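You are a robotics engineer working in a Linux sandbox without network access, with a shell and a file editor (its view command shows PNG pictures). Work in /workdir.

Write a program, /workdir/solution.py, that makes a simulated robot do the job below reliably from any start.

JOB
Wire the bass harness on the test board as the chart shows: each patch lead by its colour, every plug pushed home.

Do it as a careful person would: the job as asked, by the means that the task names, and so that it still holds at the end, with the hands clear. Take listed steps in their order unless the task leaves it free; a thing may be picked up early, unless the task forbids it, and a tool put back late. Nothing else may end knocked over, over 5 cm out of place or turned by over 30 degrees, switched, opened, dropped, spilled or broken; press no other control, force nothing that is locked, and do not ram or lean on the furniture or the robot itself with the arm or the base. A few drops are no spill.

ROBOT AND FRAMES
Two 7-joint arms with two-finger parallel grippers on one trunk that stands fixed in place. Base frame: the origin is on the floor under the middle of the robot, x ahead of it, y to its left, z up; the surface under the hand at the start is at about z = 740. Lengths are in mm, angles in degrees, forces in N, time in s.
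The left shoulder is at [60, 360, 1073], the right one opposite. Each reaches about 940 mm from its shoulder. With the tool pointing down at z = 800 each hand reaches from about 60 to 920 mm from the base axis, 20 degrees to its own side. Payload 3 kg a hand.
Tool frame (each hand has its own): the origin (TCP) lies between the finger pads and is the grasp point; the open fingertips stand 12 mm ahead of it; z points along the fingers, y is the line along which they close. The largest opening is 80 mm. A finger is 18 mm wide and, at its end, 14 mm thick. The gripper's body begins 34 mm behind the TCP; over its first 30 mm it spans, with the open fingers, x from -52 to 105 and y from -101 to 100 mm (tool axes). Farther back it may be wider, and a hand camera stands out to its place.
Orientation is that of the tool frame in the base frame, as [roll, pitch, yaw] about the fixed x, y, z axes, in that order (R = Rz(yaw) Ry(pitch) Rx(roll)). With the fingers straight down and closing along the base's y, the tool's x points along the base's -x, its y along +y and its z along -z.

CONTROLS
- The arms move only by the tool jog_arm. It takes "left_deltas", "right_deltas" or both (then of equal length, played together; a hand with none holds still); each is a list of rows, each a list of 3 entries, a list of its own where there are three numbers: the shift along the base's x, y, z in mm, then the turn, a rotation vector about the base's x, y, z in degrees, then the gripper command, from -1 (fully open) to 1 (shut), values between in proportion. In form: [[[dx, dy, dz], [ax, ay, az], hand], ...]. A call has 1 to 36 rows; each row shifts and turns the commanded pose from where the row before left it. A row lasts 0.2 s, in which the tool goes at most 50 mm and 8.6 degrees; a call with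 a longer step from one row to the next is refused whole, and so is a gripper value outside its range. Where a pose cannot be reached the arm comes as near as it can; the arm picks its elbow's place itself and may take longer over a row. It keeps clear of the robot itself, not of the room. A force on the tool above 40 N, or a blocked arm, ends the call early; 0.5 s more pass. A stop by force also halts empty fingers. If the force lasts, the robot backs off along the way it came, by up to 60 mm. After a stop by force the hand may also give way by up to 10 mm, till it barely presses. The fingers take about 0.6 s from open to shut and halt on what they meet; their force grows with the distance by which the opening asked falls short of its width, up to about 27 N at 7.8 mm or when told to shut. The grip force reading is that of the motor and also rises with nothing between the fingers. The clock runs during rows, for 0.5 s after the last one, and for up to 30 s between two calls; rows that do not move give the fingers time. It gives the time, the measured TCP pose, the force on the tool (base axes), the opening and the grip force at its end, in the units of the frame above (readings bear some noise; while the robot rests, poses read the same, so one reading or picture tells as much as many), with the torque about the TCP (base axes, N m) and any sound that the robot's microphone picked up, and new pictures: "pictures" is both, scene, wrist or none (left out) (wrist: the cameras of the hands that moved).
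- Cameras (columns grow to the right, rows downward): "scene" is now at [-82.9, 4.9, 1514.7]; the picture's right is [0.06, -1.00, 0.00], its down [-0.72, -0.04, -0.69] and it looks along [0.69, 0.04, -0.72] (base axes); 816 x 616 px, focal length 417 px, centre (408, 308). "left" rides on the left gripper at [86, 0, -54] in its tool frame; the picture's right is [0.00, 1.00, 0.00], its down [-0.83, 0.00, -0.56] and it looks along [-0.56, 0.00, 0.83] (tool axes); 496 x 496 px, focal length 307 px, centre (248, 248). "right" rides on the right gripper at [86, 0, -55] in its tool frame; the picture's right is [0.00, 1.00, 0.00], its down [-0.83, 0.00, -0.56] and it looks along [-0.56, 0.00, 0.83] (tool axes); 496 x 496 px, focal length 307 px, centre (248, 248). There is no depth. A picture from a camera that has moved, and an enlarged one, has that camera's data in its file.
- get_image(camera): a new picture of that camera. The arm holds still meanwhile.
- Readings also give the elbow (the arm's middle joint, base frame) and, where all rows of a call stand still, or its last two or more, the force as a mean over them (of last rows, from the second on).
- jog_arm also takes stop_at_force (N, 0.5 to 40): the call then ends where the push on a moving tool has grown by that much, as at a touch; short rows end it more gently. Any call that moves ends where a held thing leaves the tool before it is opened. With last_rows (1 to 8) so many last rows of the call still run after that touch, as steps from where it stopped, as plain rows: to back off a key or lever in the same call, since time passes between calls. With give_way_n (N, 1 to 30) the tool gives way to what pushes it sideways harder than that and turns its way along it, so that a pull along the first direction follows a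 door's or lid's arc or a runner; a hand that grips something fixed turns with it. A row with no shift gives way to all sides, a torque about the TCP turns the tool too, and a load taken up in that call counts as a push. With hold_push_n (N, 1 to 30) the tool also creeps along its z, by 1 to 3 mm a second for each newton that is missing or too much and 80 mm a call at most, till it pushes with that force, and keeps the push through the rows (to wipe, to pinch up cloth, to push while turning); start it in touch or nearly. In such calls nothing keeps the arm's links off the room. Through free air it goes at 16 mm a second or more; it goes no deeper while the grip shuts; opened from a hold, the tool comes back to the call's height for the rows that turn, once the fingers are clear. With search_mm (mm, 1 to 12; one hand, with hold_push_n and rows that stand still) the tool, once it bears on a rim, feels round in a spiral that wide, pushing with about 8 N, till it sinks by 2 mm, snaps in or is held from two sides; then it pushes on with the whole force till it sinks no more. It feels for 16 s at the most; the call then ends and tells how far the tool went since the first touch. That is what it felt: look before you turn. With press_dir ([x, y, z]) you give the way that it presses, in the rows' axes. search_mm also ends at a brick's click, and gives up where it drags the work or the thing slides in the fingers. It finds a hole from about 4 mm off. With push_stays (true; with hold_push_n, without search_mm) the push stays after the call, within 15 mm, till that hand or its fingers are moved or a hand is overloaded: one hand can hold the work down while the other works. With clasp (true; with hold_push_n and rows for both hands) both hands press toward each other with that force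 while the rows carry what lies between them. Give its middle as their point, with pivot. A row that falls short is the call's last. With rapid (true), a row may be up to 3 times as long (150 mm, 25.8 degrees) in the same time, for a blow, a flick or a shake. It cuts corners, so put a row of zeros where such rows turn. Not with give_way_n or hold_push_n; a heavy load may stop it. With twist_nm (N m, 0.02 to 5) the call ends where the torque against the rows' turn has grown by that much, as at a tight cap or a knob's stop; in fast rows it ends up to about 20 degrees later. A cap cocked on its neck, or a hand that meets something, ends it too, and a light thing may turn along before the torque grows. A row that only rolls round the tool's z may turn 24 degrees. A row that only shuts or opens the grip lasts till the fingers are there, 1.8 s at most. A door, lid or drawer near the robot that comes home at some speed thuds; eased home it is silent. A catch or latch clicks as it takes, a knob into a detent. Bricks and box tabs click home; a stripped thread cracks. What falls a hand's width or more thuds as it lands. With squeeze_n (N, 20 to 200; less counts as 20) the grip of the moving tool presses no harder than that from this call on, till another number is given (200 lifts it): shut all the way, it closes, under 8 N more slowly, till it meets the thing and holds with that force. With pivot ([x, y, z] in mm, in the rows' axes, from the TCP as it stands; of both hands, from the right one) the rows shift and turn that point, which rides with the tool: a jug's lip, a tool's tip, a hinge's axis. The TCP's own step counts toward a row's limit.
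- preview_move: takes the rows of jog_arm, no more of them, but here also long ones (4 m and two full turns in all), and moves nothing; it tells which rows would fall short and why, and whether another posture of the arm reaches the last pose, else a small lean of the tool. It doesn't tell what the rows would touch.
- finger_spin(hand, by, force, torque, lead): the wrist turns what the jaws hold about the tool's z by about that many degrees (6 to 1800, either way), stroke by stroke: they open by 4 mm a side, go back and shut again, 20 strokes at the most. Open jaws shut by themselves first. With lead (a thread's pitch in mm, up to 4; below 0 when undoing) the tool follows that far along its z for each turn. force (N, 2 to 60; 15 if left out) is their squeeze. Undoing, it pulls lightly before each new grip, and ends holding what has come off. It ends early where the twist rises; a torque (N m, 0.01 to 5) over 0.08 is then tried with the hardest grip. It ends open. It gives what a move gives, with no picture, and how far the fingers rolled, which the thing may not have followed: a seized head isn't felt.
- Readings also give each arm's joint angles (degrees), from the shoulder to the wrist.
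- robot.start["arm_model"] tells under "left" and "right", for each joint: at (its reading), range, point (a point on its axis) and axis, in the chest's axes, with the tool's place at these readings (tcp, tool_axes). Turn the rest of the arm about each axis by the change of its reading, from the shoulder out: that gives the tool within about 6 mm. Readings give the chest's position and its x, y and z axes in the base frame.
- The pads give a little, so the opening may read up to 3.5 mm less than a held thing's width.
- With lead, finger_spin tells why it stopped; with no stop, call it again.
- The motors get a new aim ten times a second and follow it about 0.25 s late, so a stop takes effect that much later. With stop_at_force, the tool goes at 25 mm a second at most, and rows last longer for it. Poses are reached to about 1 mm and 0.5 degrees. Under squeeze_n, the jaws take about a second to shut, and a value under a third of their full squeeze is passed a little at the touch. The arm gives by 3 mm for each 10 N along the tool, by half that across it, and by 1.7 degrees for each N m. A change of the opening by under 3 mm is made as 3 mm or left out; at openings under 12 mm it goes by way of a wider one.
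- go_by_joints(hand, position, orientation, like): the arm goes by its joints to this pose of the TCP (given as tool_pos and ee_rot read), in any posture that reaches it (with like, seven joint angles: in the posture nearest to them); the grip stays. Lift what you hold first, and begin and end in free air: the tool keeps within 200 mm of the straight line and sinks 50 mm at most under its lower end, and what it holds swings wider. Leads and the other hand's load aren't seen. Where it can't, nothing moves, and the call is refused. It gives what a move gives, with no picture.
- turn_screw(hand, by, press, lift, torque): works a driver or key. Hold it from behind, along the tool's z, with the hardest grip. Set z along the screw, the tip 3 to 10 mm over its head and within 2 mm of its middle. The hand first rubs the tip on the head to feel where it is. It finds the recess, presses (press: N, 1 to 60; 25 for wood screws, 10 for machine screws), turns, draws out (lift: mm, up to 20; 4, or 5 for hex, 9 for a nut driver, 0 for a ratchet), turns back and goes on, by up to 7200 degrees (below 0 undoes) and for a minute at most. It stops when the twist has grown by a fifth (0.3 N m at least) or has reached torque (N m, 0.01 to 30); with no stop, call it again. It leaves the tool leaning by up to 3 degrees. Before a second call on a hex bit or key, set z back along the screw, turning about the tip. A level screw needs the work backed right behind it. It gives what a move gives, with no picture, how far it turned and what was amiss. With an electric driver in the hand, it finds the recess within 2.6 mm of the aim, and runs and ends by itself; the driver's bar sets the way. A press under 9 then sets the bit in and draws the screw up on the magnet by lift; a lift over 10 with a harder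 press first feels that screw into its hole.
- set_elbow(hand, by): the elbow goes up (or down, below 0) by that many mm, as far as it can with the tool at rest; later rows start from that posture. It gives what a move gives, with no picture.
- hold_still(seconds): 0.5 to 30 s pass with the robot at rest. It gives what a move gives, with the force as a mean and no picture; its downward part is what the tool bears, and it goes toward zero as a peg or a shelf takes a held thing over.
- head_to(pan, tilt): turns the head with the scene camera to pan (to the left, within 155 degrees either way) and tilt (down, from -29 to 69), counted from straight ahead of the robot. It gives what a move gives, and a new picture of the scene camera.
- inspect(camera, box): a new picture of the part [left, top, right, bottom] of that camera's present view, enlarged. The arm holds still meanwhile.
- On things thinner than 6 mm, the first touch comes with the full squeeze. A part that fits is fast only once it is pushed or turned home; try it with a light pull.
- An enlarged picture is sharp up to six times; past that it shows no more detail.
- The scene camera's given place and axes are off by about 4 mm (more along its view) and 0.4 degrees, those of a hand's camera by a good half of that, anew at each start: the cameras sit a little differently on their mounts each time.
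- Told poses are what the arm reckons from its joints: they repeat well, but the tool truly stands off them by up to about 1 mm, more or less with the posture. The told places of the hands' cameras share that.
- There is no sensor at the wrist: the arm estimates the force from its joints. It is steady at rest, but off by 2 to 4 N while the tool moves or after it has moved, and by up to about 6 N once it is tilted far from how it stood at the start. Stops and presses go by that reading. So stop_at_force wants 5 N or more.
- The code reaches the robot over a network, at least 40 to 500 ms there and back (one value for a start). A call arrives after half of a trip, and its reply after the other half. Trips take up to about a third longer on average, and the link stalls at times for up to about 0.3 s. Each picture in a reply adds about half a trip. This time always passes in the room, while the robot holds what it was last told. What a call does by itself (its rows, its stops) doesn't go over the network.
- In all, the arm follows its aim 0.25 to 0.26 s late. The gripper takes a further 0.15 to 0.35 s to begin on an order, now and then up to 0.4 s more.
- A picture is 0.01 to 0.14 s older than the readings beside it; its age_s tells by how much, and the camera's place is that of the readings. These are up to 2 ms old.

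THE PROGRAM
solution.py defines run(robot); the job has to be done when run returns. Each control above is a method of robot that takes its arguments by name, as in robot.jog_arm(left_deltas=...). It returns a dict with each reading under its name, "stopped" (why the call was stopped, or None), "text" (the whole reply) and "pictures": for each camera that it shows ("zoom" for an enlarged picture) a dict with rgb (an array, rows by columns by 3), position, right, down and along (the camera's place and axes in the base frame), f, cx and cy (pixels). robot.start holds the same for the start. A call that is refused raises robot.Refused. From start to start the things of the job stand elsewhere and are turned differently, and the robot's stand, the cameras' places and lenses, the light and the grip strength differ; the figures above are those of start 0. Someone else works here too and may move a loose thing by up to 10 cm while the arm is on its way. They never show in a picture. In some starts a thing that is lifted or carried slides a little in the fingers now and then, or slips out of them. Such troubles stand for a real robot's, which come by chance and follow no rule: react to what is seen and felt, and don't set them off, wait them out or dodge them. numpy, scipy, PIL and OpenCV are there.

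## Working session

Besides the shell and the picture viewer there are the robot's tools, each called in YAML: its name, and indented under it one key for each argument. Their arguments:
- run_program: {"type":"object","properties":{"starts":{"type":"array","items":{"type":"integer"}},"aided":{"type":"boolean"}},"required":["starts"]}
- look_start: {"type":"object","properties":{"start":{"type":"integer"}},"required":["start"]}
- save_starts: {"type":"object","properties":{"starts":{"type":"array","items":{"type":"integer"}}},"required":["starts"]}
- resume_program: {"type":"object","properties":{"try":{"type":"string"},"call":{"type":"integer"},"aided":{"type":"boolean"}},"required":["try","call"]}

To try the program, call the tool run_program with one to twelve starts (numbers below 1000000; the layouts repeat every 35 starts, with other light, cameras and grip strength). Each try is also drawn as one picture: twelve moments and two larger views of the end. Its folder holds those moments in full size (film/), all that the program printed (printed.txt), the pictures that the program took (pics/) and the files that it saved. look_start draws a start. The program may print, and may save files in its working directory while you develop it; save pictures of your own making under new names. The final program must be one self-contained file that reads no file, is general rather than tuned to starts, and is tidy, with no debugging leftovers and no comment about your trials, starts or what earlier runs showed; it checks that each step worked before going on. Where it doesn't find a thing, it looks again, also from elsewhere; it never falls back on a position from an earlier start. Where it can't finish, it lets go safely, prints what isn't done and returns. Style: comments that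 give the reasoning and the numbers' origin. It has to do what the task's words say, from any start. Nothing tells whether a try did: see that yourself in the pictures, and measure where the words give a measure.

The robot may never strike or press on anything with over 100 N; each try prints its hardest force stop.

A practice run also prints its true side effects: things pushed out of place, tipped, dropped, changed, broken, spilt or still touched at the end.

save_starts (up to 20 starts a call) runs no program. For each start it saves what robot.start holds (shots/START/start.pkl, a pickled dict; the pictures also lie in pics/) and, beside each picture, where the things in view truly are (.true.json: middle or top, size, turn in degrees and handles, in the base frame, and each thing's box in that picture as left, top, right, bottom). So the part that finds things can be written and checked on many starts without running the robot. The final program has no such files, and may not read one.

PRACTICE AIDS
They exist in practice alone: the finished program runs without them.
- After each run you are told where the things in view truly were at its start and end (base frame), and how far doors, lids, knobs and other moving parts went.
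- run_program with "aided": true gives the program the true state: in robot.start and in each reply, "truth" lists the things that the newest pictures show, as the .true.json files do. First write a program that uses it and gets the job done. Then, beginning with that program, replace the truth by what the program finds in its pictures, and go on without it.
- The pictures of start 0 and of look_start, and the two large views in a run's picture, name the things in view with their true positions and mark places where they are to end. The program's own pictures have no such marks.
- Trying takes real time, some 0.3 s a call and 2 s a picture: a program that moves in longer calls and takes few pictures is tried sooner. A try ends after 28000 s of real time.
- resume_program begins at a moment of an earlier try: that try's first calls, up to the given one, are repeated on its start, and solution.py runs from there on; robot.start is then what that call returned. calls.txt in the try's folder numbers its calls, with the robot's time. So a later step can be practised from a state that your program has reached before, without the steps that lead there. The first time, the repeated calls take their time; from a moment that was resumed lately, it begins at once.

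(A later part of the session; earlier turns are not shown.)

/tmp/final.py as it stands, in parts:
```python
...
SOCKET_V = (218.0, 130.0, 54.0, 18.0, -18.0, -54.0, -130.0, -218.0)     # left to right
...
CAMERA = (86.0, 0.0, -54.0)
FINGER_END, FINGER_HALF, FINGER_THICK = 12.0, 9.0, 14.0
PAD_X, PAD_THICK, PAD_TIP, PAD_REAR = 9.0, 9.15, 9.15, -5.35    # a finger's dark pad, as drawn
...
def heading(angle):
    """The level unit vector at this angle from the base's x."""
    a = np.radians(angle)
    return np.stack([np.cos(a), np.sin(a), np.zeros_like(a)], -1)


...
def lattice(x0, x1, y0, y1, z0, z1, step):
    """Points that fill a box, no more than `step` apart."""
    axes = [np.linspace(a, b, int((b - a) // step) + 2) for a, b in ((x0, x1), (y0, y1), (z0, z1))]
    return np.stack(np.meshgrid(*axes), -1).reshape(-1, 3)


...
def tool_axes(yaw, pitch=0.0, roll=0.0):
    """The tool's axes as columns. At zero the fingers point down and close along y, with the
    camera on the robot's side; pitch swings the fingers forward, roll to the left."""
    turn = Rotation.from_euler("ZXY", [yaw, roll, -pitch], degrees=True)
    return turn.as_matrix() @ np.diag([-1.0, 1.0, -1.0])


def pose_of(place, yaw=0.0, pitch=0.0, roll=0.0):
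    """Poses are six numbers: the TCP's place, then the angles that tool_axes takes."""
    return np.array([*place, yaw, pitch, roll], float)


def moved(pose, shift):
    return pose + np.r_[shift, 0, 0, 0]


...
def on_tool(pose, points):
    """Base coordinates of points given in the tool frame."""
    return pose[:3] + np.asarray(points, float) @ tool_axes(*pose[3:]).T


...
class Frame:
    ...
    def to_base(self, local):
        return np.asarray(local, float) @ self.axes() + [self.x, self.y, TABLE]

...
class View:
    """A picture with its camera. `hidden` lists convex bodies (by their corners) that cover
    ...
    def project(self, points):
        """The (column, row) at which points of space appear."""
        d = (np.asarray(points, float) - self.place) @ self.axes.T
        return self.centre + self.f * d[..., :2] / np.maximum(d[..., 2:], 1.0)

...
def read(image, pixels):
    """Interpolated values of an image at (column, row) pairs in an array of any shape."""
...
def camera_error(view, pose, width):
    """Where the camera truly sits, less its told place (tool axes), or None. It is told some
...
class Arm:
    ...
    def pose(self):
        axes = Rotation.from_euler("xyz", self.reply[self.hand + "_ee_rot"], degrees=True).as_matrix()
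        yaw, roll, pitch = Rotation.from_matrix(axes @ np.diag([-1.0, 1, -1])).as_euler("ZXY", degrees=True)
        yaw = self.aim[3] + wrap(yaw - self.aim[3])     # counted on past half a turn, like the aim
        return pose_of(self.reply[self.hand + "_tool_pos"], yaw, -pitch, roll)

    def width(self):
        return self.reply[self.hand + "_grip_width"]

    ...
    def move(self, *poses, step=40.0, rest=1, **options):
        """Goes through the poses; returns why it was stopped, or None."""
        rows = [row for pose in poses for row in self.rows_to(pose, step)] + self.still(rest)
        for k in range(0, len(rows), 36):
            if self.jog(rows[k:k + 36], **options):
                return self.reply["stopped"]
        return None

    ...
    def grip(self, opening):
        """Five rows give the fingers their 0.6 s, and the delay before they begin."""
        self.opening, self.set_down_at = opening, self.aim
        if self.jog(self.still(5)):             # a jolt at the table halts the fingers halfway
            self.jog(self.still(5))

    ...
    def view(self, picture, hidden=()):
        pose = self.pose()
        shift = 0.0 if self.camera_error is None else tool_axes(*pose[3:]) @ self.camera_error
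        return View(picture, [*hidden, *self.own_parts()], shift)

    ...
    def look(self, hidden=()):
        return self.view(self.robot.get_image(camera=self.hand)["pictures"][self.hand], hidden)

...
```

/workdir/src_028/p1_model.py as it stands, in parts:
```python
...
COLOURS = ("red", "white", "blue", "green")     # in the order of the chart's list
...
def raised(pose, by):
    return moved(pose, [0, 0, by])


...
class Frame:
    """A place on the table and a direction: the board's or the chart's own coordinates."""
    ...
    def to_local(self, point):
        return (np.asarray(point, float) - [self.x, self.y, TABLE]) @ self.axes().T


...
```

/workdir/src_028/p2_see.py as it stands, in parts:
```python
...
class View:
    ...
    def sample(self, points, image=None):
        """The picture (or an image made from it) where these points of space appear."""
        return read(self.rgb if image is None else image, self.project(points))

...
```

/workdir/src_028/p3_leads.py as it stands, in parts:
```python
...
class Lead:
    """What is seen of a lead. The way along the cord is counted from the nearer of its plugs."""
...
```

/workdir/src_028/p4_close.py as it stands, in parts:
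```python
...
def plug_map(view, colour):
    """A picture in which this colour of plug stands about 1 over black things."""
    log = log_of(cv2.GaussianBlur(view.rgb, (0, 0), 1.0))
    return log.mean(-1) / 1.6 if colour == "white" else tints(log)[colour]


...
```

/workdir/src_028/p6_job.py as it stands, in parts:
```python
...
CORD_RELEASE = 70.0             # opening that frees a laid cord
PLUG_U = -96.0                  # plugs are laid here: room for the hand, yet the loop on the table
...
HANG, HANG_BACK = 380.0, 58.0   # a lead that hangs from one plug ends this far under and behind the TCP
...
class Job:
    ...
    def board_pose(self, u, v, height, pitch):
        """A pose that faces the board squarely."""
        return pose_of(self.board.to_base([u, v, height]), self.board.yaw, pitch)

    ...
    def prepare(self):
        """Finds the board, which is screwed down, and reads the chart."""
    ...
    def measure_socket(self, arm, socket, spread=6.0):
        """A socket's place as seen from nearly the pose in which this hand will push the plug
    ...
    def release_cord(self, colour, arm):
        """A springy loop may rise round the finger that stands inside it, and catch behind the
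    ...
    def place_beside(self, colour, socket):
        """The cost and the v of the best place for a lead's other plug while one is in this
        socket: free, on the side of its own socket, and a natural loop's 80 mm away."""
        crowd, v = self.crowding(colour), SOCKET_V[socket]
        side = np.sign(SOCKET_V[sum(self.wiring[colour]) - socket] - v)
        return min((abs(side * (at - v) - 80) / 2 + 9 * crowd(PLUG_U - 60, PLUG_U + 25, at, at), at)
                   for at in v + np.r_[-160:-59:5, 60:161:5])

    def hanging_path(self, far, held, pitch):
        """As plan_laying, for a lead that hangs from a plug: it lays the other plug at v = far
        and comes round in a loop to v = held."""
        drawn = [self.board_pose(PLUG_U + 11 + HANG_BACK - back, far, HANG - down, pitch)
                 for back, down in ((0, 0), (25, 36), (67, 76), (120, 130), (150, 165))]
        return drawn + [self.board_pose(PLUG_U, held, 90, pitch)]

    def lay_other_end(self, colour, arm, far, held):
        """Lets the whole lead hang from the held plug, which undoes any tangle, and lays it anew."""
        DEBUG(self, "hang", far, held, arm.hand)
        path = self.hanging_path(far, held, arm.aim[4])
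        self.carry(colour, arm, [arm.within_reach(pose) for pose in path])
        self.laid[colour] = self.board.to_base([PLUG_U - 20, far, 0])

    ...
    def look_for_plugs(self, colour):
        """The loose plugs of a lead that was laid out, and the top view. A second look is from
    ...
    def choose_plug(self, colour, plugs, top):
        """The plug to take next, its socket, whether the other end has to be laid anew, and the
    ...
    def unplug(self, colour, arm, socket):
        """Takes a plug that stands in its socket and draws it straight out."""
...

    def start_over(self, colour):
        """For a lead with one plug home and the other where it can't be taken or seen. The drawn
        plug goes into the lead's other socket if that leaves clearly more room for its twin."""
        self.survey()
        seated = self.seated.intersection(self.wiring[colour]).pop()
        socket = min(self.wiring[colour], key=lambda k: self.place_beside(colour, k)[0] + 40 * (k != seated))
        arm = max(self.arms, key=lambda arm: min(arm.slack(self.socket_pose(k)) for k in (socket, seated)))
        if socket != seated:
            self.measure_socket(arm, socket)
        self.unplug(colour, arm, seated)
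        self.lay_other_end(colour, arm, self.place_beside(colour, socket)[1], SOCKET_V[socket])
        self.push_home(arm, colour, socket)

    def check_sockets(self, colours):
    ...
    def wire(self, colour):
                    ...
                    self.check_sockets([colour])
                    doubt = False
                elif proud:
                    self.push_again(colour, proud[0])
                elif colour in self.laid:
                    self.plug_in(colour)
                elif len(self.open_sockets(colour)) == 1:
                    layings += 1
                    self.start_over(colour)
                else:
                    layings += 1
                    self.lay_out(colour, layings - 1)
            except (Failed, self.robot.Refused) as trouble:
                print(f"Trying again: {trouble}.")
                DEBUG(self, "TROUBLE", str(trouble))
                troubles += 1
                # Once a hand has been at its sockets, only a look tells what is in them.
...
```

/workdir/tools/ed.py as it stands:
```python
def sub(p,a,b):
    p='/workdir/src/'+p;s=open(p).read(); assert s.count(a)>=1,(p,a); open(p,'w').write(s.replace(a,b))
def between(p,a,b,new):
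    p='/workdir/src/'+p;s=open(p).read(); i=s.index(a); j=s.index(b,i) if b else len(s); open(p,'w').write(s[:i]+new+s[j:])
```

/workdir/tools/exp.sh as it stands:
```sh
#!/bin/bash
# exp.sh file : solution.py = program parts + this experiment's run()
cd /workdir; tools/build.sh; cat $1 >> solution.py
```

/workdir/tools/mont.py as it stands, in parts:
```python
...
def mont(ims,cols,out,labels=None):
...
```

```bash
cd /workdir && sed -n 1,92p src/p4_close.py; sed -n 100,178p src/p1_model.py; grep -n -A16 "def release_cord" src_026/p6_job.py
```

```text
# ==== Close measurements with a hand camera =====================================================

def climb(score, start, steps, reach=3, rounds=4):
    """Coarse-to-fine grid search. `score` rates many rows of parameters at once."""
    best = np.asarray(start, float)
    offsets = np.array(list(itertools.product(range(-reach, reach + 1), repeat=len(best))))
    for k in range(rounds):
        tries = best + offsets * np.asarray(steps) / 2.5 ** k
        rating = score(tries, 2.5 ** -k)
        best = tries[rating.argmax()]
    return best, float(rating.max())


def contrast(bright, dark, full=0.6):
    """Near 1 where `bright` is at least `full` (a logarithm) over `dark`."""
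    return np.tanh((bright - dark) / full)


def camera_error(view, pose, width):
    """Where the camera truly sits, less its told place (tool axes), or None. It is told some
    3 mm wrong, but the dark finger pads are where the robot says, so three edges of each pad
    fix it: the tip, the joint with the pale finger, and the far rear edge."""
    along = np.linspace(0.2, 0.8, 5)[:, None]
    edges, outward = [], []
    for side in (-1, 1):
        inner, outer = side * (width / 2 + 1), side * (width / 2 + PAD_THICK)
        for a, b, out in (([PAD_X, inner, PAD_TIP], [PAD_X, outer, PAD_TIP], [0, 0, 1]),
                          ([PAD_X, outer, PAD_TIP], [PAD_X, outer, PAD_REAR], [0, side, 0]),
                          ([-PAD_X, inner, PAD_REAR], [-PAD_X, outer, PAD_REAR], [0, 0, -1])):
            edges.append(a + along * np.subtract(b, a))
            outward.append(np.tile(out, (len(along), 1)))
    edges, outward = np.vstack(edges), np.vstack(outward)
    grey = log_of(cv2.GaussianBlur(view.rgb.mean(-1), (0, 0), 1.0))

    def score(errors, scale):
        points, gap = edges - errors[:, None], max(1.2 * scale, 0.35) * outward
        return contrast(view.sample(on_tool(pose, points + gap), grey),
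                        view.sample(on_tool(pose, points - gap), grey), 1.0).mean(1)

    error, rating = climb(score, np.zeros(3), np.full(3, 1.2), reach=7)
    return error if rating > 0.3 else None


def find_ring(view, board, place, spread):
    """The middle of a socket's ring, sought within `spread` of this place, or None. It is found
    where it would be in the plane of the board's face; its size there then gives its distance."""
    plane = board.axes()[1:]
    turn = np.radians(np.arange(0, 360, 10))
    circle = np.stack([np.cos(turn), np.sin(turn)], -1) @ plane
    grey = cv2.GaussianBlur(view.rgb.mean(-1), (0, 0), 1.0)

    def around(tries, share, more):
        radius = share * tries[:, 2, None, None] + more
        return view.sample(place + (tries[:, :2] @ plane)[:, None] + radius * circle, grey)

    def sharpness(tries, scale):                # on plain values, as logarithms shift a blurred edge
        gap = max(0.5 * scale, 0.15)
        return (around(tries, 1, -gap) - around(tries, 1, gap)).mean(1)

    # The camera is about 140 mm away, so a ring that is `spread` nearer looks this much larger.
    radii = RING_R * (1 + np.linspace(-1, 1, 9) * spread / 110)
    shifts = np.arange(-spread, spread + 0.1, 0.8)
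    tries = np.array(list(itertools.product(shifts, shifts, radii)))
    rim, outside, metal, hole = (log_of(around(tries, share, more))
                                 for share, more in ((1, -0.8), (1, 0.8), (0.65, 0), (0, 0.8)))
    likeness = (0.8 * contrast(np.minimum(rim, metal), outside, 1.0) + 0.2 * contrast(metal, hole)).mean(1)
    best, _ = climb(sharpness, tries[likeness.argmax()], [0.2, 0.2, 0.2], reach=4)
    middle = view.place + (place + best[:2] @ plane - view.place) * RING_R / best[2]
    DEBUG(None, "ring", middle - place, likeness.max())
    return middle if likeness.max() > 0.5 and np.linalg.norm(middle - place) < 2 * spread else None


def plug_map(view, colour):
    """A picture in which this colour of plug stands about 1 over black things."""
    log = log_of(cv2.GaussianBlur(view.rgb, (0, 0), 1.0))
    return log.mean(-1) / 1.6 if colour == "white" else tints(log)[colour]


def cord_on_pads(view, pose, width, colour):
    """Whether a cord of this colour hangs before one of the black pads."""
    # The pads' sides toward the camera, less a margin for the error of its place.
    face = lattice(PAD_X, PAD_X, width / 2 + 2, width / 2 + PAD_THICK - 2, PAD_REAR + 1.5, PAD_TIP - 1.5, 1)
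    shown = view.sample(on_tool(pose, np.vstack([face, face * [1, -1, 1]])), plug_map(view, colour))
    DEBUG(None, "pads", int(100 * (np.percentile(shown, 95) - np.median(shown))))
    return np.percentile(shown, 95) - np.median(shown) > 0.5


def barrel_shift(view, colour, plug, low, high):
    """How far a plug lies ahead of where it is thought to be (between low and high), or None if
    it isn't there. Seen from above or behind, the step from the barrel to the black boot tells."""
def pose_of(place, yaw=0.0, pitch=0.0, roll=0.0):
    """Poses are six numbers: the TCP's place, then the angles that tool_axes takes."""
    return np.array([*place, yaw, pitch, roll], float)


def moved(pose, shift):
    return pose + np.r_[shift, 0, 0, 0]


def raised(pose, by):
    return moved(pose, [0, 0, by])


def on_tool(pose, points):
    """Base coordinates of points given in the tool frame."""
    return pose[:3] + np.asarray(points, float) @ tool_axes(*pose[3:]).T


@dataclass
class Frame:
    """A place on the table and a direction: the board's or the chart's own coordinates."""
    x: float
    y: float
    yaw: float

    def axes(self):
        return np.array([heading(self.yaw), heading(self.yaw + 90), [0, 0, 1]])

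    def to_base(self, local):
        return np.asarray(local, float) @ self.axes() + [self.x, self.y, TABLE]

    def to_local(self, point):
        return (np.asarray(point, float) - [self.x, self.y, TABLE]) @ self.axes().T


def socket_place(board, socket):
    return board.to_base([0, SOCKET_V[socket], SOCKET_UP])


def chart_point(chart, right, up):
    """A point of the chart's face, counted from the middle of its lower edge."""
    lean = np.radians(CHART_LEAN)
    right, up = np.broadcast_arrays(right, up)
    return chart.to_base(np.stack([up * np.sin(lean), -right, up * np.cos(lean)], -1))


def block_corners(board):
    return [board.to_base(corners(*block[:4], BASE[4], block[4])) for block in BLOCKS]


def chart_corners(chart):
    """The chart's stand, with 8 mm to spare."""
    half, top = CHART_WIDE / 2 + 8, CHART_HIGH * np.cos(np.radians(CHART_LEAN)) + 8
    return chart.to_base(np.vstack([corners(-8, CHART_DEEP, -half, half, 0, 0),
                                    corners(CHART_DEEP - 30, CHART_DEEP, -half, half, top, top)]))


def clearance(points, board, chart):
    """How far each point stays from the board and the chart; zero inside them."""
    local = board.to_local(points)
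    gap = np.full(local.shape[:-1], np.inf)
    for u0, u1, v0, v1, top in (BASE,) + BLOCKS:
        outside = np.maximum(np.maximum([u0, v0, -99] - local, local - [u1, v1, top]), 0)
        gap = np.minimum(gap, np.linalg.norm(outside, axis=-1))
    u, v, z = np.moveaxis(chart.to_local(points), -1, 0)
    lean = np.radians(CHART_LEAN)
    to_chart = np.maximum.reduce([z * np.sin(lean) - u * np.cos(lean), abs(v) - CHART_WIDE / 2,
                                  z - CHART_HIGH * np.cos(lean), u - CHART_DEEP])
    # The chart is placed by the head camera alone, whose error is some 10 mm at that distance.
    return np.minimum(gap, np.maximum(to_chart - 12, 0))


def finger_corners(opening, side):
    """A convex hull round one finger, which thickens outward toward the hand's body."""
    w = opening / 2
    hull = np.vstack([corners(-9.5, 9.5, w, w + FINGER_THICK, FINGER_END, FINGER_END),
                      corners(-10, 10, w, w + 17, -10, -10),
                      corners(-13, 13, w + 8, w + 36, -34, -34)])
    return hull * [1, side, 1]
398:    def release_cord(self, colour, arm):
399-        """A springy loop may rise round the finger that stands inside it, and catch behind the
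400-        pad. So the fingers open wide and move on into the loop before they rise."""
401-        low = arm.aim
402-        arm.grip(CORD_RELEASE)
403-        for forward in (15, 45, 75):
404-            inside = moved(low, forward * heading(self.board.yaw))
405-            arm.move(low, inside, raised(inside, 70), step=20)
406-            if not cord_on_pads(arm.look(), arm.pose(), arm.width(), colour):
407-                return
408-        raise Failed(f"the {colour} lead clings to the fingers")
409-
410-    def lay_by_plug(self, colour, top):
411-        """Lays a lead out by one of its plugs; False if none can be taken. Two barrels may leave
412-        no room for a finger between them where the thin pins still do."""
413-        plugs = self.leads[colour].plugs
414-        for by_pin, plug in itertools.product((False, True), [plug for plug in plugs if not plug.aloft]):
```

```bash
cd /workdir && sed -n 1,75p src/p2_see.py; grep -h " pads " runs/02[5-8]*/log.txt | awk '{print $NF}' | sort -n | tr '\n' ' '; ls runs | grep -E "^025"; ls runs/028_start194/pics | sed -n 1,6p; cat runs/028_start194/pics/199_left.json
```

```text
# ==== Pictures ==================================================================================

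class View:
    """A picture with its camera. `hidden` lists convex bodies (by their corners) that cover
    parts of the picture; `shift` and `turn` correct the camera's told place and axes."""

    def __init__(self, picture, hidden=(), shift=0.0, turn=Rotation.identity()):
        self.rgb = np.asarray(picture["rgb"], np.float32)
        self.place = np.asarray(picture["position"], float) + shift
        self.axes = turn.apply(np.array([picture["right"], picture["down"], picture["along"]], float))
        self.f = float(picture["f"])
        self.centre = np.array([picture["cx"], picture["cy"]]) - 0.5    # as an array index
        self.free = self.uncovered(hidden)

    def project(self, points):
        """The (column, row) at which points of space appear."""
        d = (np.asarray(points, float) - self.place) @ self.axes.T
        return self.centre + self.f * d[..., :2] / np.maximum(d[..., 2:], 1.0)

    def uncovered(self, bodies):
        mask = np.ones(self.rgb.shape[:2], np.float32)
        for body in bodies:
            outline = cv2.convexHull(np.clip(self.project(body), -2e4, 2e4).astype(np.int32))
            cv2.fillConvexPoly(mask, outline, 0)
        return mask

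    def sample(self, points, image=None):
        """The picture (or an image made from it) where these points of space appear."""
        return read(self.rgb if image is None else image, self.project(points))

    def sees(self, points):
        pixel = self.project(points)
        inside = ((pixel >= 0) & (pixel <= np.array(self.free.shape[::-1]) - 1)).all(-1)
        return inside & (read(self.free, pixel) > 0.99)


def read(image, pixels):
    """Interpolated values of an image at (column, row) pairs in an array of any shape."""
    flat = np.asarray(pixels, np.float32).reshape(-1, 2)
    count, wide = len(flat), 4096               # remap takes no more than 32767 in a row
    flat = np.resize(flat, (-(-count // wide), min(count, wide), 2))
    values = cv2.remap(image, flat, None, cv2.INTER_LINEAR, borderMode=cv2.BORDER_REPLICATE)
    channels = image.shape[2:]
    return values.reshape((-1,) + channels)[:count].reshape(np.shape(pixels)[:-1] + channels)


def log_of(rgb):
    """Logarithms make contrasts independent of the light; the offset tames noise in the dark."""
    return np.log(np.maximum(rgb, 0) + 12.0)


def disc(diameter):
    return cv2.getStructuringElement(cv2.MORPH_ELLIPSE, (diameter, diameter))


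def level_grid(x0, x1, y0, y1, z):
    """Points 1 mm apart on a level plane; the first index runs along x, the second along y."""
    x, y = np.meshgrid(np.arange(x0, x1), np.arange(y0, y1), indexing="ij")
    return np.stack([x, y, np.full(x.shape, z)], -1)


def tints(log):
    """How red, blue and green each pixel is, scaled to about 1 on a lead. Wood and floor tiles
    are reddish too, but hold far more green than blue, which the red lead doesn't."""
    r, g, b = np.moveaxis(log, -1, 0)
    return {"red": (r - g - 0.9 * np.maximum(g - b - 0.15, 0)) / 1.1,
            "blue": (b - np.maximum(r, g)) / 0.7,
            "green": (g - np.maximum(r, b)) / 0.7}


# ==== Finding the board and the chart ===========================================================

def find_board(view):
1 2 2 3 3 3 3 3 3 4 4 4 4 4 4 4 4 4 4 4 5 5 5 5 5 5 5 5 5 5 5 5 5 5 5 5 5 6 6 6 6 6 6 6 6 6 6 6 6 6 6 6 6 6 6 6 6 6 6 6 6 6 6 6 7 7 7 7 7 7 7 7 7 7 7 7 7 7 7 7 7 7 8 8 8 8 8 8 8 8 8 8 8 8 8 8 8 8 9 9 9 9 10 10 10 10 10 10 10 11 11 11 11 11 11 11 11 11 11 11 12 12 12 13 13 13 14 14 14 31 43 113 025_start124
000_left.json
000_left.png
000_right.json
000_right.png
000_scene.json
000_scene.png
{"position": [563.8, 194.7, 891.8], "right": [-1.0, -0.0026, -0.0012], "down": [-0.0029, 0.8281, 0.5606], "along": [-0.0005, 0.5606, -0.8281], "f": 306.8, "cx": 248.0, "cy": 248.0, "age_s": 0.045}
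```

```bash
cd /workdir && ls -d runs/025* runs/*resume* 2>/dev/null; for d in runs/025*; do echo $d; cat $d/log.txt | cut -c1-150 | head -20; cat $d/printed.txt | head; tail -22 $d/calls.txt | tr '\n' ';'; ls $d/pics | grep png | tail -20 | tr '\n' ' '; done; grep -l "pads 43" runs/*/log.txt; ls tools; ls /tmp/*.py 2>/dev/null | head -30
```

```text
runs/025_start124
runs/025_start124
[ 4.721e+02 -1.404e+02  7.646e+02 -9.000e+01 -0.000e+00  2.000e-01] 2.2
140 325.2 s get_image;141 327.4 s jog_arm;142 327.7 s get_image;143 329.7 s jog_arm;144 330.0 s get_image;145 339.1 s jog_arm;146 339.4 s get_image;147 340.9 s jog_arm;148 343.5 s jog_arm;149 345.7 s jog_arm;150 353.6 s jog_arm;151 356.8 s jog_arm;152 361.9 s jog_arm;153 366.8 s jog_arm;154 367.1 s get_image;155 369.8 s jog_arm;156 370.1 s get_image;157 372.1 s jog_arm;158 372.3 s get_image;159 375.7 s jog_arm;160 376.1 s get_image;161 376.5 s get_image;189_left.png 191_left.png 193_left.png 195_left.png 196_scene.png runs/027_start154/log.txt
build.sh
cam.py
cmp_held.py
dbg.py
dv.py
ed.py
exp.sh
head.py
hv.py
lg.py
lint.py
mont.py
odd.py
off.py
pics.py
pt.py
survey_prog.py
t_board.py
t_chart.py
t_chart2.py
t_held.py
t_held2.py
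t_leads.py
t_ring.py
t_same.py
t_trace.py
/tmp/a.py
/tmp/e1.py
/tmp/e2.py
/tmp/e3.py
/tmp/e4.py
/tmp/e5.py
/tmp/e6.py
/tmp/e7.py
/tmp/exp.py
/tmp/f.py
/tmp/final.py
/tmp/hh.py
/tmp/ov.py
/tmp/p2new.py
/tmp/p2old.py
/tmp/p3old.py
/tmp/p4_before.py
/tmp/r.py
/tmp/sol.py
/tmp/t.py
/tmp/z.pycat: runs/025_start124/log.txt: No such file or directory
```

```bash
cd /workdir && cat /tmp/exp.py; python3 - <<'EOF'
import sys,glob,cv2
sys.path.insert(0,'tools');from mont import mont
fs=['runs/025_start124/pics/%d_left.png'%k for k in (189,191,193,195)]
# the release pictures with the highest values, and those of 24_124
import re
def release_pics(run):
    calls=[l.split() for l in open(run+'/calls.txt')]
    pics=sorted((int(f.split('/')[-1].split('_')[0]),f) for f in glob.glob(run+'/pics/*.png') if not f.split('/')[-1].startswith('000'))
    ts=[float(c[1]) for c in calls if c[3] in('get_image','inspect','head_to')]
    return list(zip(ts,[f for n,f in pics]))
print([l for l in open('runs/027_start154/log.txt') if 'pads' in l or 'pinched' in l])
ims=[cv2.resize(cv2.imread(f),(380,380)) for f in fs]
mont(ims,4,'v/a.png',fs)
EOF
```

```text
# experiment: start over after each lead's first plug
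_plug_in=Job.plug_in; _done=set()
def _pi(self,colour):
    _plug_in(self,colour)
    if len(self.open_sockets(colour))==1 and colour not in _done:
        _done.add(colour); self.laid.pop(colour,None)
Job.plug_in=_pi
_go=Arm.go
_carry=Job.carry
def _c(self,colour,arm,path):
    if len(path)<6: return _carry(self,colour,arm,path)
    def go(*poses,**o):
        if len(poses)==6:
            for k,p in enumerate(poses):
                _go(arm,p,**o)
                if k in (0,2,4,5) and colour in ('red','blue'):
                    v=self.scene(self.board.to_base(corners(-260,60,-100 if colour=='red' else -300,300 if colour=='red' else 100,0,330)))
                    cv2.imwrite('s_%s_%d.png'%(colour,k),v.rgb[...,::-1].astype(np.uint8))
        else: _go(arm,*poses,**o)
    arm.go=go
    try: _carry(self,colour,arm,path)
    finally: del arm.go
Job.carry=_c
['7 t60 pinched 2.1 [0.4, 0.1, 0.1, -0.1, -0.0, 0.0]\n', '8    pads 7\n', '31 t196 pinched 1.7 [0.7, 0.2, 0.3, -0.1, -0.0, 0.0]\n', '32    pads 43\n', '57 t338 pinched 1.7 [0.8, -0.5, 0.4, 0.2, -0.0, 0.1]\n', '59    pads 7\n', '83 t489 pinched 1.9 [0.5, 0.5, 0.1, -0.1, -0.2, -0.2]\n', '84    pads 4\n']
```

View /workdir/v/a.png

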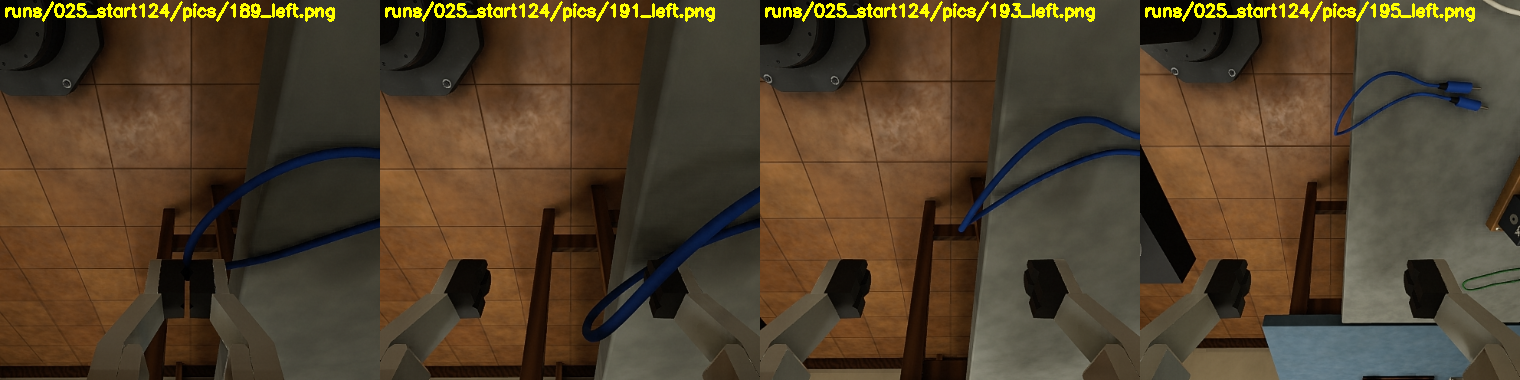

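```bash
cd /workdir && cat > tools/t_hook.py <<'EOF'
# values of the hook check on all release pictures
import sys,glob,json,cv2,numpy as np,pickle,os
sys.path.insert(0,'tools');from mont import mont
exec(open('/tmp/final.py').read())
NOM=np.array([[0,1,0],[-0.83,0,-0.56],[-0.56,0,0.83]])
def load(f):
    j=json.load(open(f[:-4]+'.json'));j['rgb']=cv2.imread(f)[...,::-1];return j
def pose_from(j):
    A=np.array([j['right'],j['down'],j['along']]);R=Rotation.from_matrix(A.T@NOM).as_matrix()
    yaw,roll,pitch=Rotation.from_matrix(R@np.diag([-1.,1,-1])).as_euler('ZXY',degrees=True)
    return pose_of(np.array(j['position'])-R@CAMERA,yaw,-pitch,roll)
if not os.path.exists('v/rel.pkl'):
    out=[]
    for f in sorted(glob.glob('runs/02[6-8]*/pics/*_left.png')+glob.glob('runs/02[6-8]*/pics/*_right.png')):
        if '/000_' in f: continue
        j=json.load(open(f[:-4]+'.json'))
        if abs(j['position'][2]-890)<9 and abs(j['right'][0])>.98 and abs(j['along'][2]+.83)<.03:
            j=load(f);p=pose_from(j);e=camera_error(View(j),p,70.)
            out.append((f,p,e))
    pickle.dump(out,open('v/rel.pkl','wb'))
out=pickle.load(open('v/rel.pkl','rb'))
print(len(out),sum(e is None for f,p,e in out))
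EOF
python3 tools/t_hook.py; cat > /tmp/t.py <<'EOF'
exec(open('tools/t_hook.py').read())
ims=[];names=[]
sel=[o for o in out if '028_start194' in o[0] or '027_start154' in o[0]]
for f,p,e in sel[:12]:
    j=load(f);v=View(j,shift=tool_axes(*p[3:])@(e if e is not None else np.zeros(3)))
    w=70
    shelf=lattice(-PAD_X+1.5,PAD_X,w/2+1.5,w/2+PAD_THICK-1.5,PAD_REAR,PAD_REAR,1.5)
    face=lattice(PAD_X,PAD_X,w/2+2,w/2+PAD_THICK-2,PAD_REAR+1.5,PAD_TIP-1.5,1.5)
    im=cv2.resize(np.clip(j['rgb'][...,::-1]*1.6,0,255).astype(np.uint8),None,fx=3,fy=3)
    for P,c in((shelf,(0,255,255)),(face,(0,255,0))):
        for q in v.project(on_tool(p,np.vstack([P,P*[1,-1,1]]))): cv2.circle(im,tuple(int(a) for a in (q+.5)*3),1,c,-1)
    ims.append(cv2.resize(im[850:1400],(744,275)));names.append(f[5:])
mont(ims,2,'v/a.png',names)
EOF
python3 /tmp/t.py
```

```text
132 0
132 0
```

View /workdir/v/a.png

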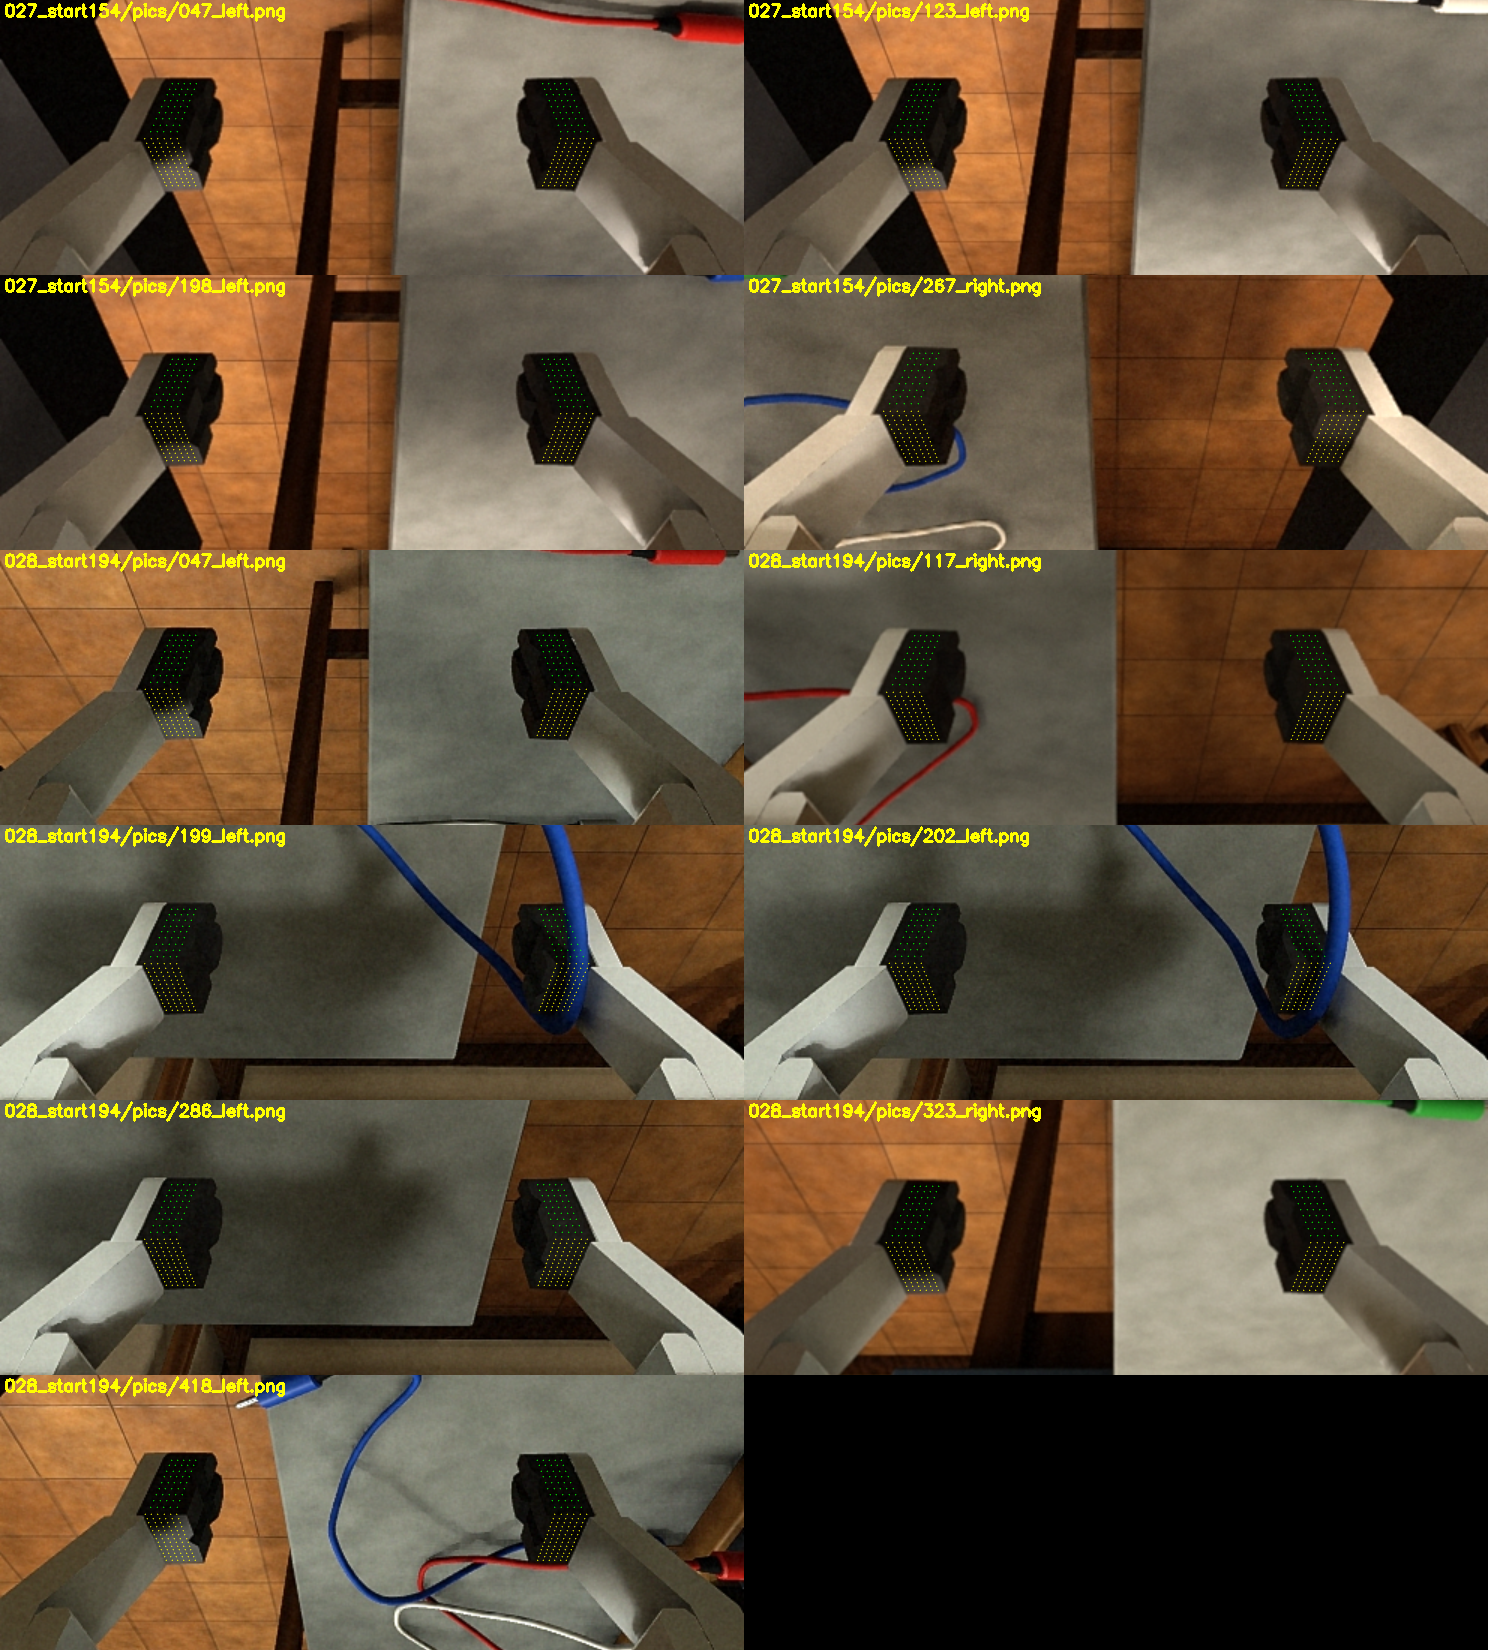

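```bash
cd /workdir && cat > /tmp/t.py <<'EOF'
exec(open('tools/t_hook.py').read())
extra=[]
for f,w in [('runs/028_start194/pics/%d_left.png'%k,w) for k,w in((204,80),(210,80),(212,80),(214,80),(216,22))]+[('runs/025_start124/pics/191_left.png',70)]:
    j=load(f);p=pose_from(j);e=[o[2] for o in out if '028_start194' in o[0] and 'left' in o[0]][0] if '194' in f else camera_error(View(j),p,w)
    extra.append((f,p,e,w))
import glob
for f in sorted(glob.glob('runs/024_start124/pics/*_left.png')):
    n=int(f.split('/')[-1][:3])
    if 188<=n<=200: print(f, json.load(open(f[:-4]+'.json'))['position'])
rows=[]
for f,p,e,w in [o+(70,) for o in out]+extra:
    j=load(f);v=View(j,shift=tool_axes(*p[3:])@e)
    r={}
    for c in COLOURS:
        m=plug_map(v,c)
        if c=='white': P=lattice(PAD_X,PAD_X,w/2+1.5,w/2+PAD_THICK-1.2,PAD_REAR+1,PAD_TIP-1.5,1)
        else: P=lattice(PAD_X,PAD_X,w/2+1,w/2+13,PAD_REAR-4,PAD_REAR+4,1)
        s=np.array([v.sample(on_tool(p,P*[1,sd,1]),m) for sd in(1,-1)])
        r[c]=(np.percentile(s,95,axis=1)-np.median(s,axis=1)) if c=='white' else np.percentile(s,95,axis=1)
        if c=='white':
            b=np.array([v.sample(on_tool(p,P*[1,sd,1]),plug_map(v,'blue')) for sd in(1,-1)]);r['share']=(b>.5).mean(1)
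    rows.append((f,r))
for c in COLOURS:
    s=sorted(((round(float(r[c].max()),2),f[5:].replace('/pics','')) for f,r in rows),reverse=True)
    print(c,s[:10],np.median([a for a,b in s]))
print([(f[-12:],r['share'].round(2).tolist(),r['blue'].round(2).tolist()) for f,r in rows if r['blue'].max()>.4])
EOF
python3 /tmp/t.py
```

```text
132 0
runs/024_start124/pics/200_left.png [711.9, 282.7, 1070.7]
red [(0.2, '028_start204/047_left.png'), (0.19, '028_start204/205_left.png'), (0.18, '028_start205/187_left.png'), (0.18, '028_start183/047_left.png'), (0.18, '027_start155/048_left.png'), (0.18, '026_start150/226_left.png'), (0.17, '027_start162/120_right.png'), (0.17, '027_start162/047_left.png'), (0.17, '027_start153/192_left.png'), (0.17, '026_start150/294_right.png')] 0.12
white [(0.44, '028_start194/199_left.png'), (0.38, '025_start124/191_left.png'), (0.31, '028_start194/214_left.png'), (0.11, '028_start194/202_left.png'), (0.08, '028_start182/320_right.png'), (0.08, '027_start165/091_left.png'), (0.07, '028_start198/047_left.png'), (0.07, '028_start194/212_left.png'), (0.07, '027_start165/062_left.png'), (0.07, '026_start148/226_right.png')] 0.04
blue [(1.01, '028_start194/214_left.png'), (1.01, '028_start194/204_left.png'), (1.01, '028_start194/199_left.png'), (1.0, '028_start194/202_left.png'), (0.94, '028_start194/216_left.png'), (0.9, '028_start194/210_left.png'), (0.79, '028_start194/212_left.png'), (-0.01, '026_start141/136_right.png'), (-0.03, '027_start164/257_right.png'), (-0.04, '027_start164/123_right.png')] -0.21
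green [(0.05, '028_start194/216_left.png'), (0.05, '028_start194/204_left.png'), (0.04, '028_start194/210_left.png'), (0.04, '028_start194/202_left.png'), (0.04, '028_start194/047_left.png'), (0.03, '028_start194/286_left.png'), (0.03, '028_start194/214_left.png'), (0.03, '028_start194/199_left.png'), (0.03, '028_start187/291_right.png'), (0.03, '028_start187/124_right.png')] -0.07
[('199_left.png', [0.37, 0.0], [1.0099999904632568, -0.10000000149011612]), ('202_left.png', [0.04, 0.0], [1.0, -0.10000000149011612]), ('204_left.png', [0.01, 0.0], [1.0099999904632568, -0.05999999865889549]), ('210_left.png', [0.04, 0.0], [0.8999999761581421, -0.10000000149011612]), ('212_left.png', [0.04, 0.0], [0.7900000214576721, -0.14000000059604645]), ('214_left.png', [0.1, 0.0], [1.0099999904632568, -0.10000000149011612]), ('216_left.png', [0.0, 0.0], [0.9399999976158142, -0.05999999865889549])]
```

```bash
cd /workdir && cat > /tmp/e1.py <<'EOF'
import sys; sys.path.insert(0,'tools')
from ed import *
between('p4_close.py','def cord_on_pads','def barrel_shift','''def hooked_finger(view, pose, width, colour):
    """The finger that a cord of this colour hangs over, 1 or -1 along the tool's y, or 0. Such a
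    cord passes before the pad's rear edge; a white one shows only before the black pad itself."""
    if colour == "white":
        patch, least = (1.5, PAD_THICK - 1.2, PAD_REAR + 1, PAD_TIP - 1.5), 0.25
    else:
        patch, least = (1, FINGER_THICK - 1, PAD_REAR - 4, PAD_REAR + 4), 0.45
    points = lattice(PAD_X, PAD_X, *patch, 1) + [0, width / 2, 0]
    shown = view.sample(on_tool(pose, [points, points * [1, -1, 1]]), plug_map(view, colour))
    excess = np.percentile(shown, 96, axis=1) - np.percentile(shown, 30, axis=1)
    DEBUG(None, "pads", (100 * excess).astype(int))
    return (1, -1)[excess.argmax()] if excess.max() > least else 0


''')
between('p6_job.py','    def release_cord','    def lay_by_plug','''    def release_cord(self, colour, arm):
        """A springy loop may rise as it is let go, and catch on the ledge behind a pad. So the
        fingers open wide, move a little on into the loop, and are looked at when they have risen.
        One that bears the cord goes down again and draws out from under it."""
        low, shift = arm.aim, 15 * heading(self.board.yaw)
        arm.grip(CORD_RELEASE)
        for _ in range(4):
            arm.move(low, moved(low, shift), moved(low, shift + [0, 0, 70]), step=20)
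            side = hooked_finger(arm.look(), arm.pose(), arm.width(), colour)
            if not side:
                break
            low, shift = moved(low, shift), 28 * side * heading(low[3] + 90)

''')
sub('p6_job.py','''    def hanging_path(self, far, held, pitch):
        """As plan_laying, for a lead that hangs from a plug: it lays the other plug at v = far
        and comes round in a loop to v = held."""
        drawn = [self.board_pose(PLUG_U + 11 + HANG_BACK - back, far, HANG - down, pitch)
                 for back, down in ((0, 0), (25, 36), (67, 76), (120, 130), (150, 165))]
''','''    def hanging_path(self, far, held, pitch, drag=0):
        """As plan_laying, for a lead that hangs from a plug: it lays the other plug at v = far,
        drags it back that much, and comes round in a loop to v = held."""
        drawn = [self.board_pose(PLUG_U + 11 + HANG_BACK - back, far, HANG - down, pitch)
                 for back, down in ((0, 0), (25, 36), (67, 76), (120, 130), (150 + drag, 165))]
''')
sub('p6_job.py','def lay_other_end(self, colour, arm, far, held):','def lay_other_end(self, colour, arm, far, held, drag=0):')
sub('p6_job.py','path = self.hanging_path(far, held, arm.aim[4])','path = self.hanging_path(far, held, arm.aim[4], drag)')
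sub('p6_job.py','DEBUG(self, "hang", far, held, arm.hand)','DEBUG(self, "hang", far, held, arm.hand, drag)')
sub('p6_job.py','self.laid[colour] = self.board.to_base([PLUG_U - 20, far, 0])','self.laid[colour] = self.board.to_base([PLUG_U - 20 - drag / 2, far, 0])')
sub('p6_job.py','''    def start_over(self, colour):
        """For a lead with one plug home and the other where it can't be taken or seen. The drawn
        plug goes into the lead's other socket if that leaves clearly more room for its twin."""
''','''    def start_over(self, colour, attempt):
        """For a lead with one plug home and the other where it can't be taken or seen. The drawn
        plug goes into the lead's other socket if that leaves clearly more room for its twin. A
        kinked cord tips that twin over the wrong way; dragging makes it trail, and gets it clear
        of the board and the other loops. Each attempt drags it by another length."""
''')
sub('p6_job.py','''        self.unplug(colour, arm, seated)
        self.lay_other_end(colour, arm, self.place_beside(colour, socket)[1], SOCKET_V[socket])
''','''        self.unplug(colour, arm, seated)
        far = self.place_beside(colour, socket)[1]
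        self.lay_other_end(colour, arm, far, SOCKET_V[socket], drag=45 * (attempt % 3))
''')
sub('p6_job.py','self.start_over(colour)','self.start_over(colour, layings - 1)')
EOF
python3 /tmp/e1.py; tools/build.sh /tmp/final.py final; python3 tools/lint.py /tmp/final.py
cat > /tmp/t.py <<'EOF'
exec(open('tools/t_hook.py').read())
exec(open('src/p4_close.py').read()); vals=[]
def DEBUG(j,*a,**k):
    if a[0]=='pads': vals.append(a[1])
extra=[]
for f,w in [('runs/028_start194/pics/%d_left.png'%k,w) for k,w in((204,80),(210,80),(212,80),(214,80),(216,22))]:
    j=load(f);p=pose_from(j);e=[o[2] for o in out if '028_start194' in o[0] and 'left' in o[0]][0]
    extra.append((f,p,e,w))
print(extra[0][2])
for c in COLOURS:
    r=[]
    for f,p,e,w in [o+(70,) for o in out]+extra:
        v=View(load(f),shift=tool_axes(*p[3:])@e);s=hooked_finger(v,p,w,c);r.append((int(vals[-1].max()),s,f[5:].replace('/pics','')))
    print(c,sorted(r,reverse=True)[:9])
EOF
python3 /tmp/t.py; head -3 runs/028_start194/log.txt; awk '$2>380 && $2<398' runs/028_start194/calls.txt;  awk '$2>196 && $2<210' runs/028_start209/calls.txt
```

```text
unused globals []
unused defs ['__init__', '__init__', '__init__', '__init__']
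unused attrs set()
unknown attrs set()
132 0
[ 3.6   1.2  -4.32]
red [(46, 1, '028_start194/204_left.png'), (27, 0, '028_start194/199_left.png'), (26, 0, '028_start194/202_left.png'), (25, 0, '028_start194/214_left.png'), (20, 0, '028_start194/210_left.png'), (17, 0, '028_start194/212_left.png'), (16, 0, '026_start166/088_left.png'), (13, 0, '028_start205/187_left.png'), (13, 0, '026_start152/047_left.png')]
white [(50, 1, '028_start194/199_left.png'), (37, 1, '028_start194/214_left.png'), (17, 0, '028_start194/202_left.png'), (11, 0, '028_start194/212_left.png'), (11, 0, '028_start182/320_right.png'), (11, 0, '028_start179/264_right.png'), (10, 0, '027_start165/091_left.png'), (10, 0, '027_start165/062_left.png'), (10, 0, '027_start164/257_right.png')]
blue [(112, 1, '028_start194/214_left.png'), (110, 1, '028_start194/199_left.png'), (108, 1, '028_start194/202_left.png'), (107, 1, '028_start194/204_left.png'), (105, 1, '028_start194/216_left.png'), (104, 1, '028_start194/210_left.png'), (95, 1, '028_start194/212_left.png'), (39, 0, '028_start198/047_left.png'), (37, 0, '028_start194/418_left.png')]
green [(97, 1, '028_start194/204_left.png'), (66, 1, '028_start194/199_left.png'), (63, 1, '028_start194/202_left.png'), (62, 1, '028_start194/210_left.png'), (60, 1, '028_start194/214_left.png'), (43, 0, '028_start194/212_left.png'), (28, 0, '028_start194/216_left.png'), (16, 0, '027_start165/091_left.png'), (15, 0, '028_start198/047_left.png')]
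1    ring [13.1, 4.0, 0.0] 0.800000011920929
2    ring [12.5, 2.6, 0.9] 0.800000011920929
3 t28 prepared 742.8 -65.7 -0.1 [12.8, 3.3, 0.0] [0.2, -0.4, 0.1]
161 382.1 s jog_arm
162 387.4 s jog_arm
163 389.7 s jog_arm
164 392.1 s jog_arm
165 392.2 s get_image
166 395.5 s jog_arm
167 395.7 s get_image
89 197.3 s jog_arm
90 198.3 s jog_arm
91 200.2 s jog_arm
92 202.1 s jog_arm
93 205.4 s jog_arm
94 205.5 s get_image
95 209.4 s jog_arm
96 209.6 s get_image
```

```bash
cd /workdir && sed -i 's/PAD_REAR + 4), 0.45/PAD_REAR + 4), 0.6/' src/p4_close.py && cat > /tmp/exp.py <<'EOF'

def run(robot):
    job=Job(robot);arm=job.arms[0]
    print(arm.pose().round(1),arm.width())
    if robot.start['t']>300:
        job.board=Frame(742.8,-65.7,-0.1);arm.camera_error=np.array([3.6,1.2,-4.3])
        if arm.width()<10:
            arm.opening=0
            job.release_cord('blue',arm)
        else:
            arm.opening=70.
            low=raised(arm.aim,-70)
            for _ in range(4):
                side=hooked_finger(arm.look(),arm.pose(),arm.width(),'blue');print(side)
                if not side: break
                shift=28*side*heading(low[3]+90)
                arm.move(low, moved(low, shift), moved(low, shift + [0, 0, 70]), step=20);low=moved(low,shift)
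        arm.move(raised(arm.aim,100));arm.look()
        return
    job.prepare();job.seated={2};job.sockets.clear();job.measure_socket(arm,2)
    for attempt in (1,2,0,1,2):
        job.start_over('red',attempt)
        plugs,top=job.look_for_plugs('red')
        DEBUG(job,"plugs",'red',*[np.r_[job.board.to_local(p.place)[:2],p.yaw,10*p.score] for p in plugs],top=top,lead=Lead(plugs))
        c=job.choose_plug('red',plugs,top);print(attempt,[(job.board.to_local(p.place).round(),p.yaw) for p in plugs],bool(c))
EOF
tools/exp.sh /tmp/exp.py
```

```text
(no output)
```

resume_program:
  try: "028_start194"
  call: 162

```text
start 194: the program ran to its end; ended at 394 s after 5 calls; force stops 0; side effects: none; picture: runs/029_start194/film.png
truly, at the start (base frame, mm): red patch lead middle [681.0, 298.0, 743.0]; red plug middle [772.0, 347.0, 746.0], turned -72.0 degrees; red plug middle [783.0, 311.0, 746.0], turned -72.0 degrees; white patch lead middle [577.0, -265.0, 743.0]; white plug middle [681.0, -243.0, 746.0], turned -89.0 degrees; white plug middle [682.0, -281.0, 746.0], turned -89.0 degrees; blue patch lead middle [825.0, 166.0, 770.0]; blue plug middle [915.0, 168.0, 746.0], turned -94.0 degrees; blue plug middle [913.0, 131.0, 746.0], turned -94.0 degrees; green patch lead middle [825.0, -479.0, 743.0]; green plug middle [915.0, -424.0, 746.0], turned -69.0 degrees; green plug middle [929.0, -459.0, 746.0], turned -69.0 degrees
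truly, at the end (base frame, mm): red patch lead middle [639.0, 69.0, 761.0]; white patch lead middle [633.0, 10.0, 761.0]; blue patch lead middle [576.0, 266.0, 757.0]; blue plug middle [667.0, 290.0, 746.0], turned -73.0 degrees; blue plug middle [678.0, 258.0, 746.0], turned -91.0 degrees; green patch lead middle [825.0, -479.0, 743.0]; green plug middle [929.0, -459.0, 746.0], turned -69.0 degrees
[ 5.337e+02  2.791e+02  7.663e+02  8.970e+01 -2.000e-01 -1.000e-01] 2.6
```

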